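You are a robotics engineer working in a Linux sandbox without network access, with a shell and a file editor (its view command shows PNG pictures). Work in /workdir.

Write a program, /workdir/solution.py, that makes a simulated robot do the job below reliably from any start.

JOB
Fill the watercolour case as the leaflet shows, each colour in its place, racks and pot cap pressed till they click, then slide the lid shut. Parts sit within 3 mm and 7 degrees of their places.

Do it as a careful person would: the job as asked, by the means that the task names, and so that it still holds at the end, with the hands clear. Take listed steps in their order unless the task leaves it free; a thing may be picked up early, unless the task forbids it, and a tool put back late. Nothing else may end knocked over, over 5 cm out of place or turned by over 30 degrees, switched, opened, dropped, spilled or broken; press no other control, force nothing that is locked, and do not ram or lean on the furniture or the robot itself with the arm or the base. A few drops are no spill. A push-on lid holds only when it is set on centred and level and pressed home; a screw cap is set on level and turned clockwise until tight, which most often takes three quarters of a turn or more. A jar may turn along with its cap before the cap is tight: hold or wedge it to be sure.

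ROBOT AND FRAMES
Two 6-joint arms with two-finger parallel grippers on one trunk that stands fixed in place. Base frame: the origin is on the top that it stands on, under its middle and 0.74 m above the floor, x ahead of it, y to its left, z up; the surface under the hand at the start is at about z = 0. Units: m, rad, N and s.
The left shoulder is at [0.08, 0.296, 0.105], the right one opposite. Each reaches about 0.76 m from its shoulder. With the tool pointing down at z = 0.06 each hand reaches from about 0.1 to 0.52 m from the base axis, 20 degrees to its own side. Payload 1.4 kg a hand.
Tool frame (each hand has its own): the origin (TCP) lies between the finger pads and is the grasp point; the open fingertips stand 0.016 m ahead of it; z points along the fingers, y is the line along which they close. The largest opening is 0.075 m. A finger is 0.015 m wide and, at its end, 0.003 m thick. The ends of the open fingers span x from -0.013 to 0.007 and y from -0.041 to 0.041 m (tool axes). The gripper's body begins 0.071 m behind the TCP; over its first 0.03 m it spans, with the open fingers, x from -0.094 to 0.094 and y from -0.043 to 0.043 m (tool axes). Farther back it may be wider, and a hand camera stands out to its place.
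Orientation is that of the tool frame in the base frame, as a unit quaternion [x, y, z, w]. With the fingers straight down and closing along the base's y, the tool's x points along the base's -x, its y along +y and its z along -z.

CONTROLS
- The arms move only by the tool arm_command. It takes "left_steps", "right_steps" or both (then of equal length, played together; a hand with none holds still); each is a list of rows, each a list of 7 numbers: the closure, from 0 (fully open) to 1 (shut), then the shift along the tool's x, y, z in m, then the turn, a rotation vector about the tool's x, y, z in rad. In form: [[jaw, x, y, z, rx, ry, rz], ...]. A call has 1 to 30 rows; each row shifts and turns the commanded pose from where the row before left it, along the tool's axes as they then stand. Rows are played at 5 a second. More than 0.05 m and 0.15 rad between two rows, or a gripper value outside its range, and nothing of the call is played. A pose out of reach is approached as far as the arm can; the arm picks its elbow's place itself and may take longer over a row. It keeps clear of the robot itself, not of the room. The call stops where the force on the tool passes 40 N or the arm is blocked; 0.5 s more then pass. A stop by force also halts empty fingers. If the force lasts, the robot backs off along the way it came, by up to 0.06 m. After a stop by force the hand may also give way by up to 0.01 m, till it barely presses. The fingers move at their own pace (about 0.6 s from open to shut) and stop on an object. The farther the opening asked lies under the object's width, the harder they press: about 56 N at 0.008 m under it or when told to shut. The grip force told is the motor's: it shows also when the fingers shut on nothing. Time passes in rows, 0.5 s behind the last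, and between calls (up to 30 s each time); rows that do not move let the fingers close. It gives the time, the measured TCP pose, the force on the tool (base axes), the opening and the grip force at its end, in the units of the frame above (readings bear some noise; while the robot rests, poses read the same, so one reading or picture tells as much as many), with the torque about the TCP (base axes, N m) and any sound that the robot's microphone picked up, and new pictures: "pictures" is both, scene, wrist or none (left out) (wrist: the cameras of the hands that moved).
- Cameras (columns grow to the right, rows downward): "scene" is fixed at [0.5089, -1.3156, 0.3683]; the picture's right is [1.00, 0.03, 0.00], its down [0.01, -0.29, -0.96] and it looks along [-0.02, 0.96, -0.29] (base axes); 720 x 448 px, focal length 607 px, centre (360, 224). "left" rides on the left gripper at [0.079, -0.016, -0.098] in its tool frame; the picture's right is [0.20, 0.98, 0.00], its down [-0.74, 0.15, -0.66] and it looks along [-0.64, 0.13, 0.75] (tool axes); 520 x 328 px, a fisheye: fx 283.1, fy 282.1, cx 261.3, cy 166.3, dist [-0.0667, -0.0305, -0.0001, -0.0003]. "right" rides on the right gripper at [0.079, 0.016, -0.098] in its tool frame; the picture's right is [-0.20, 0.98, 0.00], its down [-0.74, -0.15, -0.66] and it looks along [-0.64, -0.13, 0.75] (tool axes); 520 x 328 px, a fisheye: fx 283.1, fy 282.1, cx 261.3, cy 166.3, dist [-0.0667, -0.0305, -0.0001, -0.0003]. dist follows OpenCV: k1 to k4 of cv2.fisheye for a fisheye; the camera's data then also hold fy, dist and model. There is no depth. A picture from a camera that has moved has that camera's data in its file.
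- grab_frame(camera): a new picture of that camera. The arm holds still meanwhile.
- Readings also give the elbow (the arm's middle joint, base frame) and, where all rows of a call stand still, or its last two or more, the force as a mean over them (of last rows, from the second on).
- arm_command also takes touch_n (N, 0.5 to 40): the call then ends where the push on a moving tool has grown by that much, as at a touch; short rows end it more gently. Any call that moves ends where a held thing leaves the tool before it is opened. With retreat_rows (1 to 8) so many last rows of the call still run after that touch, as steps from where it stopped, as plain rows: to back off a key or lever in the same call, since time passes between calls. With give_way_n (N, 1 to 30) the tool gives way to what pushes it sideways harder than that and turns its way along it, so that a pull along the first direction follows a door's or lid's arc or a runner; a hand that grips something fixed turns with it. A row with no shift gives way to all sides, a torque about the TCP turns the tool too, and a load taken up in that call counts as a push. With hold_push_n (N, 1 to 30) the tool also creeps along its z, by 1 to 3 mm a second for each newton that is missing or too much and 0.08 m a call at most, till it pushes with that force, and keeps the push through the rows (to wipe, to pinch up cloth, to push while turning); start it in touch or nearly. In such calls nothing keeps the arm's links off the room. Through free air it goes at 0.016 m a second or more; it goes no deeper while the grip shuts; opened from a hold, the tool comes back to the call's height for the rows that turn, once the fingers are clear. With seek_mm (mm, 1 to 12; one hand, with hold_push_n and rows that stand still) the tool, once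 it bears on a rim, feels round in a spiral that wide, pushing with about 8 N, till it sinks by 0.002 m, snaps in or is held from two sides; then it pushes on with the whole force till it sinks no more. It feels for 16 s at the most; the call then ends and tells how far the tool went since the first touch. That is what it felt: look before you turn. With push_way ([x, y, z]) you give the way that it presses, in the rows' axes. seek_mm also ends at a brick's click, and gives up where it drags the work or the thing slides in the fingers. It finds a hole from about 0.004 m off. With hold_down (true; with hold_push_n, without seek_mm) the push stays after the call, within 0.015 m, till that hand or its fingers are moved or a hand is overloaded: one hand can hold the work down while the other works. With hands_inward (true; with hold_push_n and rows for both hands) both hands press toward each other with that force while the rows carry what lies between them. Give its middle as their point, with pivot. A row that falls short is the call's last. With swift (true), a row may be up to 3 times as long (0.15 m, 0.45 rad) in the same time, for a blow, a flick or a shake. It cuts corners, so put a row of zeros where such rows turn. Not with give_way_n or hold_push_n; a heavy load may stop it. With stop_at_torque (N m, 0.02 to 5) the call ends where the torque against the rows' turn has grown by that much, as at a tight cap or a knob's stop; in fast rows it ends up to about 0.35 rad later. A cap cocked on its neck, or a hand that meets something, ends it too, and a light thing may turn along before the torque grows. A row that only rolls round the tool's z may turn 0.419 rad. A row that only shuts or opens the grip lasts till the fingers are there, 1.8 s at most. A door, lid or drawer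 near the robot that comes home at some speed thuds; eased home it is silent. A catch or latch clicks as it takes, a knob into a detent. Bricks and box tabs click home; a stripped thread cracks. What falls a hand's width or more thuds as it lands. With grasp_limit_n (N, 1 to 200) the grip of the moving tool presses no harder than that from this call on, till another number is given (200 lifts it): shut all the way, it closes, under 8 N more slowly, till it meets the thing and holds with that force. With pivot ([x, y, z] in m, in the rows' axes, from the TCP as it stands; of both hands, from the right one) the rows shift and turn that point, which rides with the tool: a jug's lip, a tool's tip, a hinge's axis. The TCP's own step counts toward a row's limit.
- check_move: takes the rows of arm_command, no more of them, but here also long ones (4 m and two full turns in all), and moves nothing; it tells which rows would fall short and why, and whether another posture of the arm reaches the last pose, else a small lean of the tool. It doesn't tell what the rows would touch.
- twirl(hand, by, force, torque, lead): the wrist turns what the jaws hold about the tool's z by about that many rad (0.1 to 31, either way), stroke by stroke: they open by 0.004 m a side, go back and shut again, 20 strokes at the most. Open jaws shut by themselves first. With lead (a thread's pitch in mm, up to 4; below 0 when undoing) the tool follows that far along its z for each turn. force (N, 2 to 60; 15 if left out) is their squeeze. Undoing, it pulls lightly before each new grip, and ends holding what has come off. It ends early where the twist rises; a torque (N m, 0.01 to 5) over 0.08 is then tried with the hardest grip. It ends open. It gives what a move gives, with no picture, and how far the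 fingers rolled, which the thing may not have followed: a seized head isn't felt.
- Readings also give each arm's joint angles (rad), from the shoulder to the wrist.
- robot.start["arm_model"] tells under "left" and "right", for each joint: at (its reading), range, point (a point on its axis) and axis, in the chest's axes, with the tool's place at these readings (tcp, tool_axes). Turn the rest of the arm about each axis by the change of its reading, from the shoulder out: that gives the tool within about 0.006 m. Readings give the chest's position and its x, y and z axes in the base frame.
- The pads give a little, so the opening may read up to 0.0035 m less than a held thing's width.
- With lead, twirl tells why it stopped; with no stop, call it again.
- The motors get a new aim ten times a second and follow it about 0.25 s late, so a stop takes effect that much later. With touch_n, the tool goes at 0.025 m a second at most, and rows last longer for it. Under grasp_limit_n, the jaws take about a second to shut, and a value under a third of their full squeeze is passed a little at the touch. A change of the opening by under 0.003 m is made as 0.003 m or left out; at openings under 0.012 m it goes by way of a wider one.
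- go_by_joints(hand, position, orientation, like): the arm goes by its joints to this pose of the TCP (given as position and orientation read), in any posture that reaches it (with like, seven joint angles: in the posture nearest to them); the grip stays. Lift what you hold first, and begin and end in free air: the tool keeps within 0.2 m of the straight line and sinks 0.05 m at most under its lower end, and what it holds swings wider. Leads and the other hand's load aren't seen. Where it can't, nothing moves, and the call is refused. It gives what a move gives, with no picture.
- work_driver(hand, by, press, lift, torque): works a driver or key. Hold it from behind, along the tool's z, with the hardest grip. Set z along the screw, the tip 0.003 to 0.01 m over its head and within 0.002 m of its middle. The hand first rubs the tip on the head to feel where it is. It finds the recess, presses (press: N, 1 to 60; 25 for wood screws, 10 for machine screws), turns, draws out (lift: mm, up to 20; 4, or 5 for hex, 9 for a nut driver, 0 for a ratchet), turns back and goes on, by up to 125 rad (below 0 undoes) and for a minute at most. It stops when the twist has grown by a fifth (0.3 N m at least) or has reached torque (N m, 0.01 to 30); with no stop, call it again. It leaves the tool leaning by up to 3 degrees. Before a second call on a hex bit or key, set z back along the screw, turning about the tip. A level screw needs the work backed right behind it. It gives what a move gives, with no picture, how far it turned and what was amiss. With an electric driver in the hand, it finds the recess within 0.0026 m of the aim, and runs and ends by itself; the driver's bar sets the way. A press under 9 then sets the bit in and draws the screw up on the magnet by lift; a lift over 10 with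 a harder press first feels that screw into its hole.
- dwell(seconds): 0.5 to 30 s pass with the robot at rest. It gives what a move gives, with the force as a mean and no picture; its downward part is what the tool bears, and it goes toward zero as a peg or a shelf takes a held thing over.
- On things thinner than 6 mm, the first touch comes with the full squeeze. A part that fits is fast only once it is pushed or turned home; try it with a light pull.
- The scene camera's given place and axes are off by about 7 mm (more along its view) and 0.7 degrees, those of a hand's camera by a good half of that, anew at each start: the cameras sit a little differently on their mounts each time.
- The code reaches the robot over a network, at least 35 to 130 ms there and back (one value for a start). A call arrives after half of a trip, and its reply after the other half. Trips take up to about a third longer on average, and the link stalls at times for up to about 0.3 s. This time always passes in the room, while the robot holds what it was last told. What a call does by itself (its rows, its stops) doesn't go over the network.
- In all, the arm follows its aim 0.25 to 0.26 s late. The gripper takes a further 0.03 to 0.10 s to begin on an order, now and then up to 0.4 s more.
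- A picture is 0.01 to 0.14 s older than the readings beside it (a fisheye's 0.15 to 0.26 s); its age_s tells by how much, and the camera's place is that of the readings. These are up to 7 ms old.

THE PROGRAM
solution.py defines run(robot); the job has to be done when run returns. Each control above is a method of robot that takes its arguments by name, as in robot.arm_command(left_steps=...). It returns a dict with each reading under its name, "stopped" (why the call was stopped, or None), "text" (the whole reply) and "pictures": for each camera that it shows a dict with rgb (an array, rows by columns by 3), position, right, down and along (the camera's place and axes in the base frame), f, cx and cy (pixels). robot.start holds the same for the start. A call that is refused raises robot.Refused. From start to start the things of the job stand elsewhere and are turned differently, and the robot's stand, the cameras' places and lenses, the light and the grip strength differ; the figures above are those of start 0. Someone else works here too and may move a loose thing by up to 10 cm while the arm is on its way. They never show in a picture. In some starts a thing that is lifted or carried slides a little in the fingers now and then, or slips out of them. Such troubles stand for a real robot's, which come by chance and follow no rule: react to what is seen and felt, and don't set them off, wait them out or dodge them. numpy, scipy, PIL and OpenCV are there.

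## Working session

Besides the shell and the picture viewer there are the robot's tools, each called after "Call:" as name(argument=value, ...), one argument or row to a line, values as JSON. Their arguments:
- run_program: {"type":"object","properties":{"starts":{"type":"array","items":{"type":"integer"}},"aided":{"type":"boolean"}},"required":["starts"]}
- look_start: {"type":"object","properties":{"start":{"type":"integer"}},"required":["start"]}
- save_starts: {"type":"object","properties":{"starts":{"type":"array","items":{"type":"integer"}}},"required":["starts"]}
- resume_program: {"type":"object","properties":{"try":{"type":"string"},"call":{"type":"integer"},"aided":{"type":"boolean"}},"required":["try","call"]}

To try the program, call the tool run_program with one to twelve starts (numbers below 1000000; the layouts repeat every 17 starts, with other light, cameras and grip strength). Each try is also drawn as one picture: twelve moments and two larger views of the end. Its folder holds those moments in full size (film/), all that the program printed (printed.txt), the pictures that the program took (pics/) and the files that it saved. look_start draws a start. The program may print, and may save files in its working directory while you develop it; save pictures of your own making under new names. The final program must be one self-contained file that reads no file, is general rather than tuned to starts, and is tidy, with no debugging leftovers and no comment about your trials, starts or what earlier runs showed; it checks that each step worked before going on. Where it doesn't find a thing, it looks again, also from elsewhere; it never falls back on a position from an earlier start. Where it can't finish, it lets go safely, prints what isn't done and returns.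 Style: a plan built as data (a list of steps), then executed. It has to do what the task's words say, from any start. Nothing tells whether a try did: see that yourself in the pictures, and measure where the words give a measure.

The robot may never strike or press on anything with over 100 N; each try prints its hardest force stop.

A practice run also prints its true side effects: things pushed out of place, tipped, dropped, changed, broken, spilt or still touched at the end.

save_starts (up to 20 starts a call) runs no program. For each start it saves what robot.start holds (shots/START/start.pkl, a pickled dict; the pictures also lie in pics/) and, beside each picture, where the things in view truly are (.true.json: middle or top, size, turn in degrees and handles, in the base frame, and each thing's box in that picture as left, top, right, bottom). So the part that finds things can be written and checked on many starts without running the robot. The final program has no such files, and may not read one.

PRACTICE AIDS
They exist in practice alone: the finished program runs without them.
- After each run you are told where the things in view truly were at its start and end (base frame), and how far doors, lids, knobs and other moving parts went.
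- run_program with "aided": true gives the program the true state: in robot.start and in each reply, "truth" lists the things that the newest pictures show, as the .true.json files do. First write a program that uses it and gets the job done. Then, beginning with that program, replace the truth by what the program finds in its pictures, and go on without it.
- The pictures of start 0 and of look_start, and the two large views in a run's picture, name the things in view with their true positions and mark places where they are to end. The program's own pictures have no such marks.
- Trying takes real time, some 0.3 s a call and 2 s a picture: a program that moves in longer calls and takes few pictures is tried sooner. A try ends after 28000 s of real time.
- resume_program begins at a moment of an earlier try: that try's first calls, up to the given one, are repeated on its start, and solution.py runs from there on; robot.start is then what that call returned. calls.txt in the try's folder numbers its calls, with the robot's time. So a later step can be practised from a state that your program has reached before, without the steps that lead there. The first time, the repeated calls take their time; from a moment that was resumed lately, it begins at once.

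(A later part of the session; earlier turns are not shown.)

```bash
cd /workdir && cat > ed.py <<'E'
def sub(path, old, new, count=1):
    path='src/'+path+'.py' if '.' not in path else path
    s=open(path).read(); assert old in s, (path, old); open(path,'w').write(s.replace(old,new,count))
def cut(path, a, b, new):
    path='src/'+path+'.py' if '.' not in path else path
    s=open(path).read(); i=s.index(a); j=s.index(b,i) if b else len(s); open(path,'w').write(s[:i]+new+s[j:])
E
cat > src/j_grasps.py <<'E'


# ---------------------------------------------------------------- choosing grasps

HOVER, SPARE = 0.055, 0.014
TIP = MM * np.array([[-6, 0, 16], [7, 0, 16]])      # the corners of a fingertip, in the tool frame


@dataclass(eq=False)
class Grasp:
    T: np.ndarray       # the tool in the part's frame as it takes hold
    shut: np.ndarray    # the same once the fingers have shut and lined the part up
    opening: float
    width: float
    cost: float         # of taking the part so
    fitting: float      # the cost of leading it into its seat so


def across(centre, lever, width, swings, turn=np.eye(4), most=30, skews=(0,), cost=0.0, floor=-np.inf):
    """Grasps that close along the y axis of turn, swung about it from straight down and skewed; in mm and degrees."""
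    poses = turn @ rot_y(np.multiply(swings, DEG)) @ DOWN
    poses[:, :3, 3] = MM * (centre - poses[:, :3, 2] * lever)
    grasps = []
    for T, swing in zip(poses @ pose(-PAD), swings):
        T[2, 3] += max(0, MM * floor - apply(T, TIP)[:, 2].min())
        for skew in skews if abs(swing) < 55 else (0,):
            askew = pose(MM * np.array(centre)) @ rot_z(skew * DEG) @ pose(-MM * np.array(centre))
            grasps.append(Grasp(askew @ T, T, MM * (width + 0.2 * abs(skew)) + SPARE, MM * width,
                                cost + abs(skew) / 20, (swing / 15) ** 2 if abs(swing) <= most else np.inf))
    return grasps


def by_the_rim(radius, height, wall):
    """Slanting grasps of a cup's near wall, for one that is too far away to be taken across."""
    grasps = []
    for tilt, end in zip(*combinations(np.array([35, 45, 52, 58, 66, 74]) * DEG, HALF_TURN)):
        opening = height * np.sin(tilt) + 6
        T = shift(0, -MM * radius, 0.004) @ rot_x(tilt) @ shift(0, MM * opening / 2, 0.016)
        shut = shift(0, MM * (wall / 2 - radius), MM * 0.4 * height + 0.016)
        grasps.append(Grasp(T @ rot_z(end) @ DOWN, shut @ rot_z(end) @ DOWN, MM * opening, MM * wall, 2, np.inf))
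    return grasps


ROUND_ABOUT, FROM_ABOVE, ASKEW = np.arange(-180, 180, 7.5), np.arange(-52.5, 53, 7.5), (0, -12, 12, -24, 24)
GRASPS = {
    "pan": across((0, 0, 7), (5, 9, 4), 30, ROUND_ABOUT, skews=ASKEW) + across((0, 0, 7), (5, 9, 2), 20, ROUND_ABOUT, rot_z(np.pi / 2), -1),
    "rack": across((0, 0, 5), (0, 0, 2.5), 37, FROM_ABOVE, skews=ASKEW[:3], floor=1.5),
    "well": across((0, 0, 8.5), (0, 0, 5), 32, ROUND_ABOUT) + by_the_rim(16, 17, 2.5),
    "pot": across((0, 0, 12), (0, 0, 6), 38, ROUND_ABOUT) + by_the_rim(19, 24, 1.5),
    "cap": across((0, 0, 4.5), (0, 0, 1), 43, FROM_ABOVE, floor=1.2),
    "brush": [grasp for end in HALF_TURN for x in (0, -25, 25, -70)
              for grasp in across((x, 0, 0), (0, 0, 0), 9, FROM_ABOVE, rot_z(end), 30 if abs(x) < 30 else -1, cost=abs(x) / 50, floor=-3.7)],
    "lid": across((0, 0, 12), (0, 0, 1), 14, FROM_ABOVE, most=23, skews=ASKEW[:3], floor=6),
    "case": [grasp for end in HALF_TURN
             for centre, width, yaw in [((x, y, 37), 10, 0) for x in (-90, -45, 0, 45) for y in (70, -70)] + [((-124, 0, 37), 8, np.pi / 2)]
             for grasp in across(centre, (0, 0, 0), width, (0, -15, 15, -30, 30), rot_z(yaw + end), cost=abs(centre[0]) / 100)],
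}


def hover(T, height=HOVER):
    """The pose that a tool pose is approached from."""
    return pose(height * unit(UP - T[..., :3, 2])) @ T


def tool_costs(room, arm, tools, opening, boxes):
    """How awkward it is to bring the tool to each pose from its hover; infinite where that can't be done."""
    q = inverse(arm.root, np.array([tools, hover(tools, HOVER / 3), hover(tools)]))
    slack, tilt = arm.slack(q).min(0), tilt_of(tools @ DOWN)
    costs, able = np.full(slack.shape, np.inf), (slack > 0.02) & (tilt < 65 * DEG)
    if able.any():
        gaps = room.clearance(arm, q[:, able], opening, None, boxes, planning=True)
        gaps = np.minimum(gaps[0] + 0.002, gaps[1:].min(0))
        costs[able] = np.where(gaps > 0.002, ramp(gaps, 0.006, 0.002), np.inf)
    for T in room.mishaps:
        costs += 1.5 * ramp(norm(tools[..., :3, 3] - T[:3, 3]), 0.12, 0.07) * ramp(norm(norm(tools[..., :3, :3] - T[:3, :3])), 0.6, 0.15)
    return costs + (tilt / (45 * DEG)) ** 2 + 0.6 * ramp(slack, 0.25, 0.02) + 0.03 * np.nan_to_num(np.abs(q[0, ..., 4:]) @ (3, 1))


def grasp_costs(room, arm, part, T, boxes, taking, snug=0.0):
    """For each grasp of a part at T, how awkward it is and which of the part's equal poses goes best with it."""
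    grasps = GRASPS[part.kind.name]
    openings = np.array([grasp.opening - snug for grasp in grasps])
    tools = (T @ part.kind.symmetry) @ np.array([grasp.T if taking else grasp.shut for grasp in grasps])[:, None]
    costs = np.zeros(tools.shape[:2]) + np.array([grasp.cost for grasp in grasps])[:, None] * taking
    for opening in np.unique(openings):
        costs[openings == opening] += tool_costs(room, arm, tools[openings == opening], opening, boxes)
    return costs.min(1), costs.argmin(1)


def uneven(room, kind, poses):
    """Whether a part at each pose would lie on or by the edge of a board."""
    rim = kind.rim[::4]
    return np.ptp(room.ground(apply(poses, rim + 0.008 * unit(rim * (1, 1, 0)))), axis=-1) > 0


def free_places(room, part, arms):
    """A few level poses on even ground, clear of other things, that the arms reach with ease."""
    kind, points = part.kind, bench_points(room)
    points[:, 2] = room.ground(points)
    boxes = [(T, np.subtract(low, high[2] / 2), np.add(high, high[2] / 2)) for T, low, high in room.boxes([part]) if high[2] > BOARD_HEIGHT]
    reaches = np.array([norm(points[:, :2] - arm.root[:2]) for arm in arms])
    places = []
    for arm, reach in zip(arms, reaches):
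        for yaw in [0] if kind.round else np.arange(0, (2 if kind is BRUSH_KIND else 1) * np.pi, np.pi / 4):
            poses = pose(points) @ rot_z(heading(points - arm.root) + yaw)
            gaps = room.plan_gap(poses, kind.rim, boxes)
            costs = np.where(gaps > 0.008, 3 * ramp(gaps, 0.04, 0.005), np.inf) + 3 * uneven(room, kind, poses)
            for off in (reach - 0.3, reach - 0.42, np.abs(reaches - 0.33).max(0)):
                best = (costs + 8 * np.abs(off) + norm(points - part.middle)).argmin()
                places += [poses[best]] * bool(np.isfinite(costs[best]))
                costs = costs + ramp(norm(points - points[best]), 0.1, 0.03)
    return places


@dataclass
class Move:
    arm: Arm
    grasp: Grasp
    start: np.ndarray       # of the part's equal poses at either end, those that the grasp goes with
    end: np.ndarray
    cost: float = 0.0       # of taking the part
    last: bool = False      # whether it ends in the seat


def first_move(room, arms, part, seat, fitters=()):
    """The first of the easiest moves, with regrasps where needed, by which one of the fitters seats a part.

    Without a seat the part is to stand upright anywhere. None if there are no such moves.
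    """
    kind, grasps = part.kind, GRASPS[part.kind.name]

    def options(T, taking, skip=(), snug=0.0):
        boxes = room.boxes([part, *skip])
        return [T, *map(np.array, zip(*(grasp_costs(room, arm, part, T, boxes, taking, snug) for arm in arms)))]

    def price(a, b):
        return 1.5 + (a[1] + b[1]).min()

    here, goals = options(part.T, True), []
    if any(arm.held is part for arm in arms):
        here[1] = np.where([[arm.held is part and arm.grasp is grasp for grasp in grasps] for arm in arms], 0, np.inf)
    if seat is not None:
        beneath = [other for other in room.parts if other.seat is not None and other.kind in (RACK_KIND, POT_KIND)
                   and norm((other.T - seat)[:2, 3]) < other.kind.half.max()]
        goals = [options(seat, False, beneath, 0.004)]
        goals[0][1] = 2 * goals[0][1] + [[grasp.fitting if arm in fitters else np.inf for grasp in grasps] for arm in arms]
    ways = [(price(here, goal), goal) for goal in goals]
    if np.isfinite(here[1]).any() and min([cost for cost, _ in ways], default=np.inf) > 3.5:
        places = free_places(room, part, arms)
        stands = [options(room.settled(kind, place @ kind.rests[0]), False) for place in places]
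        onward = [min((price(options(stand[0], True), goal) for goal in goals), default=0) for stand in stands]
        ways += [(price(here, stand) + cost, stand) for stand, cost in zip(stands, onward)]
        if not any(np.isfinite(cost) for cost, _ in ways):
            sides = [options(place @ rot_z(end) @ rest, False) for place in places for end in HALF_TURN for rest in kind.rests[1:2]]
            ways += [(price(here, side) + min(price(side, stand) + cost for stand, cost in zip(stands, onward)), side)
                     for side in stands + sides]
    cost, there = min(ways, key=lambda way: way[0], default=(np.inf, None))
    if not np.isfinite(cost):
        return None
    best = np.unravel_index((here[1] + there[1]).argmin(), here[1].shape)
    start, end = (T @ kind.symmetry[which[best]] for T, _, which in (here, there))
    return Move(arms[best[0]], grasps[best[1]], start, end, here[1][best], any(there is goal for goal in goals))


def farthest_move(room, arms, part, path):
    """The move that slides a thing farthest along a path of poses, and the poses that it takes it through."""
    grasps, options = [grasp for grasp in GRASPS[part.kind.name] if np.array_equal(grasp.T, grasp.shut)], []
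    for arm in arms:
        for poses in path @ part.kind.symmetry[:, None]:
            tools = poses[:, None] @ np.array([grasp.T for grasp in grasps])
            costs = tool_costs(room, arm, tools[0], grasps[0].opening, room.boxes([part]))
            able = np.isfinite(tool_costs(room, arm, tools, grasps[0].opening, []))
            for grasp, cost, count, T in zip(grasps, costs, np.cumprod(able, 0).sum(0), tools[0]):
                options.append((cost + grasp.cost + 3 * norm(T[:3, 3] - arm.root) - count, arm, grasp, poses[:count]))
    cost, arm, grasp, poses = min(options, key=lambda option: option[0])
    if not np.isfinite(cost):
        raise Trouble(f"the {part.kind.name} is out of reach")
    return Move(arm, grasp, poses[0], poses[-1]), poses
E
cat > src/j_slides.py <<'E'


# ---------------------------------------------------------------- dragging with a fingertip

SLANTS = np.array([rot_y(-pitch) @ rot_x(side) @ DOWN @ rot_z(roll) for pitch, side, roll in zip(*combinations(
    np.array([-60, -45, -30, -15, 0, 15, 30, 40, 50, 56, 62]) * DEG, np.array([0, -20, 20]) * DEG,
    np.array([0, -45, 45, -90, 90, -110, 110]) * DEG))])


def fingertip(tools):
    """The point of the shut fingers that touches first, in the tool frame."""
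    corners = np.vstack([TIP + (0, side, 0) for side in (0.002, -0.002)])
    weights = np.exp(-(tools[..., 2, :3] @ corners.T) / 0.002)
    return weights @ corners / weights.sum(-1, keepdims=True)


@dataclass
class Drag:
    arm: Arm
    part: Part
    tool: np.ndarray        # as the fingertip touches
    way: np.ndarray
    gain: float


def dragged(part, points, ways):
    """Where a thing gets to when points of it are drawn along ways: it trails behind them."""
    levers = (points - part.middle)[..., :2]
    askew = wrap(heading(ways) - heading(levers))
    rate = norm(levers) / (norm(levers) ** 2 + (0.6 * norm(part.kind.half[:2])) ** 2)
    turn = askew - 2 * np.arctan(np.tan(askew / 2) * np.exp(-rate * norm(ways)))
    return pose(points + ways) @ rot_z(turn) @ pose(-points) @ part.T


def remoteness(room, arms, kind, poses):
    """About how hard a part is to take at each pose: too far, askew out there, by the robot's foot or on an edge."""
    middles, costs = apply(poses, kind.middle), []
    for arm in arms:
        out = (middles - arm.root)[..., :2]
        askew = np.sin(yaw_of(poses) - heading(out)) * (not kind.round)
        costs.append((np.maximum(norm(out) - 0.4, 0) / 0.15) ** 2 + 3 * ramp(norm(out), 0.5, 0.68) * askew ** 2)
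    near = [box_distance((middles - arm.root)[..., :2], -FOOT[:2], FOOT[:2]) for arm in room.arms] + [norm(middles[..., :2]) - 0.06]
    return np.min(costs, 0) + 3 * ramp(np.min(near, 0), 0.1, 0) + 0.8 * uneven(room, kind, poses) * (kind is not LID_KIND)


def best_drag(room, arms, part, cost_of):
    """The drag of a thing that lowers the cost of its pose most; None if there is none."""
    kind, underside = part.kind, apply(part.T, part.kind.corners)[:, 2].min()
    spots = np.c_[(*combinations(*(around(max(half - 0.015, 0), 0.04) for half in kind.half[:2]), kind.middle[2] + kind.half[2]),)]
    points = apply(part.T, spots)
    ways = apply(rot_z(np.arange(16) * np.pi / 8), np.outer(np.arange(1, 9), (0.012, 0, 0)))
    poses = dragged(part, points[:, None, None], ways)
    in_the_way = [(T, low, high) for T, low, high in room.boxes([part]) if T[2, 3] + MM * high[2] > underside + 0.002
                  and box_distance(apply(inv(T) @ part.T, kind.surface)[:, :2], MM * np.array(low[:2]), MM * np.array(high[:2])).min() > 0]
    gaps = room.plan_gap(np.concatenate([[part.T], poses.reshape(-1, 4, 4)]), kind.rim[:len(kind.rim) // 2:2], in_the_way)
    free = np.cumprod(gaps[1:].reshape(poses.shape[:3]) > min(gaps[0] - 0.001, 0.004), -1) > 0
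    gains = cost_of(part.T) - cost_of(poses) - 2 * norm(ways) - 3 * norm(spots[:, None, None, :2])
    gains = np.where(free, gains + 12 * (np.minimum(gaps[1:], 0.025).reshape(free.shape) - min(gaps[0], 0.025)), -np.inf)
    boxes = room.boxes([part]) + [(part.T, *box) for box in kind.boxes[1:]]

    @cache
    def touches(arm, spot):
        tools = rot_z(heading(points[spot] - arm.root)) @ SLANTS
        tools = pose(points[spot]) @ tools @ pose(-fingertip(tools))
        costs = tool_costs(room, arm, shift(z=0.003) @ tools, 0, boxes)
        return tools[np.isfinite(costs)], costs[np.isfinite(costs)]

    best = None
    for index in zip(*np.unravel_index(np.argsort(-gains, None), gains.shape)):
        if gains[index] < max(0.3, best.gain + 0.2 if best else 0):
            break
        for arm in arms:
            tools, costs = touches(arm, index[0])
            if len(tools):
                ends = pose(ways[index[1:]] * np.array([[0.5], [1]]) + 0.003 * UP)[:, None] @ tools
                costs = 0.1 * (costs + tool_costs(room, arm, ends, 0, boxes).max(0))
                if gains[index] - costs.min() > (best.gain if best else 0):
                    best = Drag(arm, part, tools[costs.argmin()], ways[index[1:]], gains[index] - costs.min())
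    return best


# ---------------------------------------------------------------- making room for the lid

LID_SHUT = shift(MM * (LID[0] - INNER_LENGTH), 0, MM * GROOVE[0])
LID_CORNER = MM * np.array([-LID[0], LID[1], 0])


def lid_at(x, y=LID[1], z=0.0, yaw=0.0, roll=0.0, pitch=0.0):
    """The lid in the case's frame, by the leading corner on the warm side: mm, from the grooves' floor, and degrees."""
    return shift(MM * x, MM * y, MM * (GROOVE[0] + z)) @ rot_z(yaw * DEG) @ rot_y(pitch * DEG) @ rot_x(-roll * DEG) @ pose(-LID_CORNER)


def entry_costs(room, arm, poses):
    """How awkward it is to slide the lid in with the case at each pose; best is straight away from the arm's base."""
    hold = shift(z=0.012) @ rot_z(np.pi) @ rot_y(np.array([-15, -15, -35]) * DEG) @ DOWN @ pose(-PAD)
    tools = poses[:, None] @ np.array([lid_at(x) for x in (CASE_LENGTH + 10, 0, -INNER_LENGTH)]) @ hold
    out = tools[:, 0, :2, 3] - arm.root[:2]
    askew = wrap(heading(-out) - yaw_of(poses))
    costs = (askew / (25 * DEG)) ** 2 + ((norm(out) - 0.27) / 0.12) ** 2
    q = inverse(arm.root, tools)
    chosen = (costs < 12) & (arm.slack(q).min(1) > 0.05)
    gaps = np.minimum(room.plan_gap(poses[chosen] @ lid_at(CASE_LENGTH + 10), CASE_KIND.rim[::3], []),
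                      room.clearance(arm, q[chosen], 0.03, None, [], planning=True).min(1))
    costs[chosen] += np.where(gaps > 0.005, 2 * ramp(gaps, 0.025, 0.005), np.inf)
    return np.where(chosen, costs, np.inf)


def slide(*poses):
    """Level poses in small steps through some others."""
    path = [poses[0]]
    for a, b in zip(poses, poses[1:]):
        step = between(a, b)
        path += [nudge(a, share * step) for share in np.linspace(0, 1, 2 + int(norm(step[:3]) / 0.012 + abs(step[5]) / 0.09))[1:]]
    return np.array(path)


def case_path(room, arms, reserved):
    """A free way for the case to where the lid can be slid in, beside the reserved boxes; None if it stands well."""
    start, rim = room.case.T, loop(rectangle(CASE_LENGTH, CASE_WIDTH, 0), ANY, 12)[:, :3]
    boxes = [(thing.T, *thing.kind.boxes[0]) for thing in room.boards + room.parts if thing.seat is None]
    places = room.bench @ flat(*combinations(np.arange(-0.48, -0.08, 0.02), around(0.6, 0.02), np.arange(0, 360, 7.5) * DEG))
    places = np.concatenate([[start], places[room.plan_gap(places, rim, boxes) > 0.012]])
    steps = between(start, places)
    costs = (np.min([entry_costs(room, arm, places) for arm in arms], 0) + 4 * norm(steps[:, :3]) + 0.4 * np.abs(steps[:, 5])
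             + 1.5 * (norm(steps) > 1e-6) + 8 * ramp(room.plan_gap(places, rim, reserved), 0.005, -0.03))
    hubs = room.bench @ pose([(-0.2, 0, 0), (-0.27, 0, 0), (-0.35, 0, 0), (-0.43, 0, 0), (-0.46, -0.06, 0), (-0.46, 0.06, 0)])
    least = min(room.plan_gap(places[:1], rim, boxes)[0] - 0.002, 0.006)
    for index in np.argsort(costs)[:min(300, np.isfinite(costs).sum())]:
        if index == 0:
            return None
        for vias in [[]] + [[level(pose(hub[:3, 3], T[:3, :3])) for T in (start, places[index])] for hub in hubs]:
            path = slide(start, *vias, places[index])
            if room.plan_gap(path, rim, boxes).min() > least:
                note("case path", "%.1f" % costs[index], between(room.bench, places[index]))
                return path
    raise Trouble("there is no room for the lid")
E
python - <<'E'
from ed import *
sub('g_room','''    def high_gap(self, balls):''','''    def plan_gap(self, poses, outline, boxes):
        """Seen from above, how far an outline at each pose stays from boxes, the robot, the leaflet and the table's edge."""
        depth, width = np.array(self.leaflet_doubt) / MM
        boxes = boxes + [(pose(arm.root), *upright(*FOOT / MM)) for arm in self.arms] + [(np.eye(4), *upright(70, 70, 0))]
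        boxes.append((self.leaflet, (-depth, -LEAFLET_WIDTH - width, 0), (300, LEAFLET_WIDTH + width, 0)))
        gaps, size = np.full(len(poses), 2 * HEADROOM), norm(outline).max() + 2 * HEADROOM
        for T, low, high, sign in [(*box, 1) for box in boxes] + [(self.bench, (-570, -700), (WALL / MM, 700), -1)]:
            def gap(points):
                return sign * box_distance(points[..., :2], MM * np.array(low[:2]), MM * np.array(high[:2]))
            near = (gaps > -0.03) & (gap(apply(inv(T), poses[:, :3, 3])) < size)
            gaps[near] = np.minimum(gaps[near], gap(apply(inv(T) @ poses[near], outline)).min(-1))
        return gaps

    def high_gap(self, balls):''')
E
./build.sh; cat >> dbg.py <<'E'
import lib as _lib
_lib.note=lambda *a:None
E
sed -i 's/Landmark(b,None,None)/Part(BOARD_KIND,b)/; s/Landmark(case,None,None)/Part(CASE_KIND,case)/' t19.py
sed -i 's/lib.best_place=spy(f0)/lib.best_place=spy(f0);lib.note=lambda *a:print(*a,end=" ")/; s/;k=len(C.doubt)-3;cv=C.covariance\[k:k+2,k:k+2\]/;cv=np.eye(2)*0/; s/,.n.,len(C.misfits),.bad.,sum(m>30 for m in C.misfits.values()))/)/' t10.py
(python t10.py 0 1 2 3 4 5 6 7 8 > o1 2>&1 & python t10.py 9 10 11 12 13 14 15 16 > o2 2>&1; wait); cut -c1-110 o1 o2
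```

```text
find_box case 0.94 0 6.3 case rad -2.9(0.0) tan 6.2(0.0) yaw 0.6 bench (536.4 -202.3 0.0 y48.0 t0.0) (65.2 104
find_box case 0.94 1 6.2 case rad -11.6(0.0) tan -7.7(0.0) yaw -0.9 bench (574.1 -157.1 0.0 y45.0 t0.0) (-14.3
find_box case 0.95 2 9.1 case rad -0.1(0.0) tan 11.1(0.0) yaw 1.4 bench (520.0 -85.0 0.0 y-2.0 t0.0) (12.4 30.
find_box case 0.93 3 5.4 case rad 1.2(0.0) tan 4.5(0.0) yaw 0.4 bench (567.1 -150.0 0.0 y46.0 t0.0) (2.0 8.0 0
find_box case 0.95 4 5.6 case rad 2.9(0.0) tan 3.5(0.0) yaw 0.8 bench (569.6 -168.5 0.0 y47.0 t0.0) (18.5 86.0
find_box case 0.97 5 6.0 case rad 1.5(0.0) tan 7.1(0.0) yaw 0.3 bench (563.5 -146.5 0.0 y47.0 t0.0) (12.0 11.0
find_box case 0.87 6 6.3 case rad 22.3(0.0) tan -2.3(0.0) yaw 0.0 bench (590.0 -157.1 0.0 y46.0 t0.0) (3.6 -11
find_box case 0.97 7 7.7 case rad 7.5(0.0) tan -2.2(0.0) yaw -0.7 bench (480.0 -230.0 0.0 y1.0 t0.0) (15.6 20.
find_box case 0.90 8 6.7 case rad 3.2(0.0) tan -5.7(0.0) yaw -1.1 bench (555.5 215.4 0.0 y-6.0 t0.0) (-7.1 -13
find_box case 0.92 9 7.6 case rad -16.6(0.0) tan 10.2(0.0) yaw 2.8 bench (530.0 245.0 0.0 y-1.0 t0.0) (-0.7 7.
find_box case 0.94 10 6.0 case rad -0.9(0.0) tan -2.4(0.0) yaw -0.3 bench (575.9 -180.0 0.0 y45.0 t0.0) (12.0 
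find_box case 0.89 11 8.3 case rad -25.3(0.0) tan -4.2(0.0) yaw 0.4 bench (530.0 235.0 0.0 y0.0 t0.0) (-5.9 -3
find_box case 0.96 12 6.0 case rad 3.5(0.0) tan -2.7(0.0) yaw -0.4 bench (586.5 -176.5 0.0 y45.0 t0.0) (4.0 13
find_box case 0.87 13 7.2 case rad 5.2(0.0) tan 4.2(0.0) yaw -0.2 bench (555.0 135.0 0.0 y0.0 t0.0) (-6.0 -6.0
find_box case 0.94 14 6.2 case rad -0.4(0.0) tan 3.0(0.0) yaw -0.0 bench (520.0 -305.0 0.0 y2.0 t0.0) (22.6 36
find_box case 0.93 15 6.1 case rad 2.5(0.0) tan 2.6(0.0) yaw 0.6 bench (567.1 -135.9 0.0 y46.0 t0.0) (-9.4 17.
find_box case 0.98 16 5.6 case rad 9.4(0.0) tan 1.2(0.0) yaw -0.4 bench (556.5 -176.5 0.0 y46.0 t0.0) (29.5 -1
```

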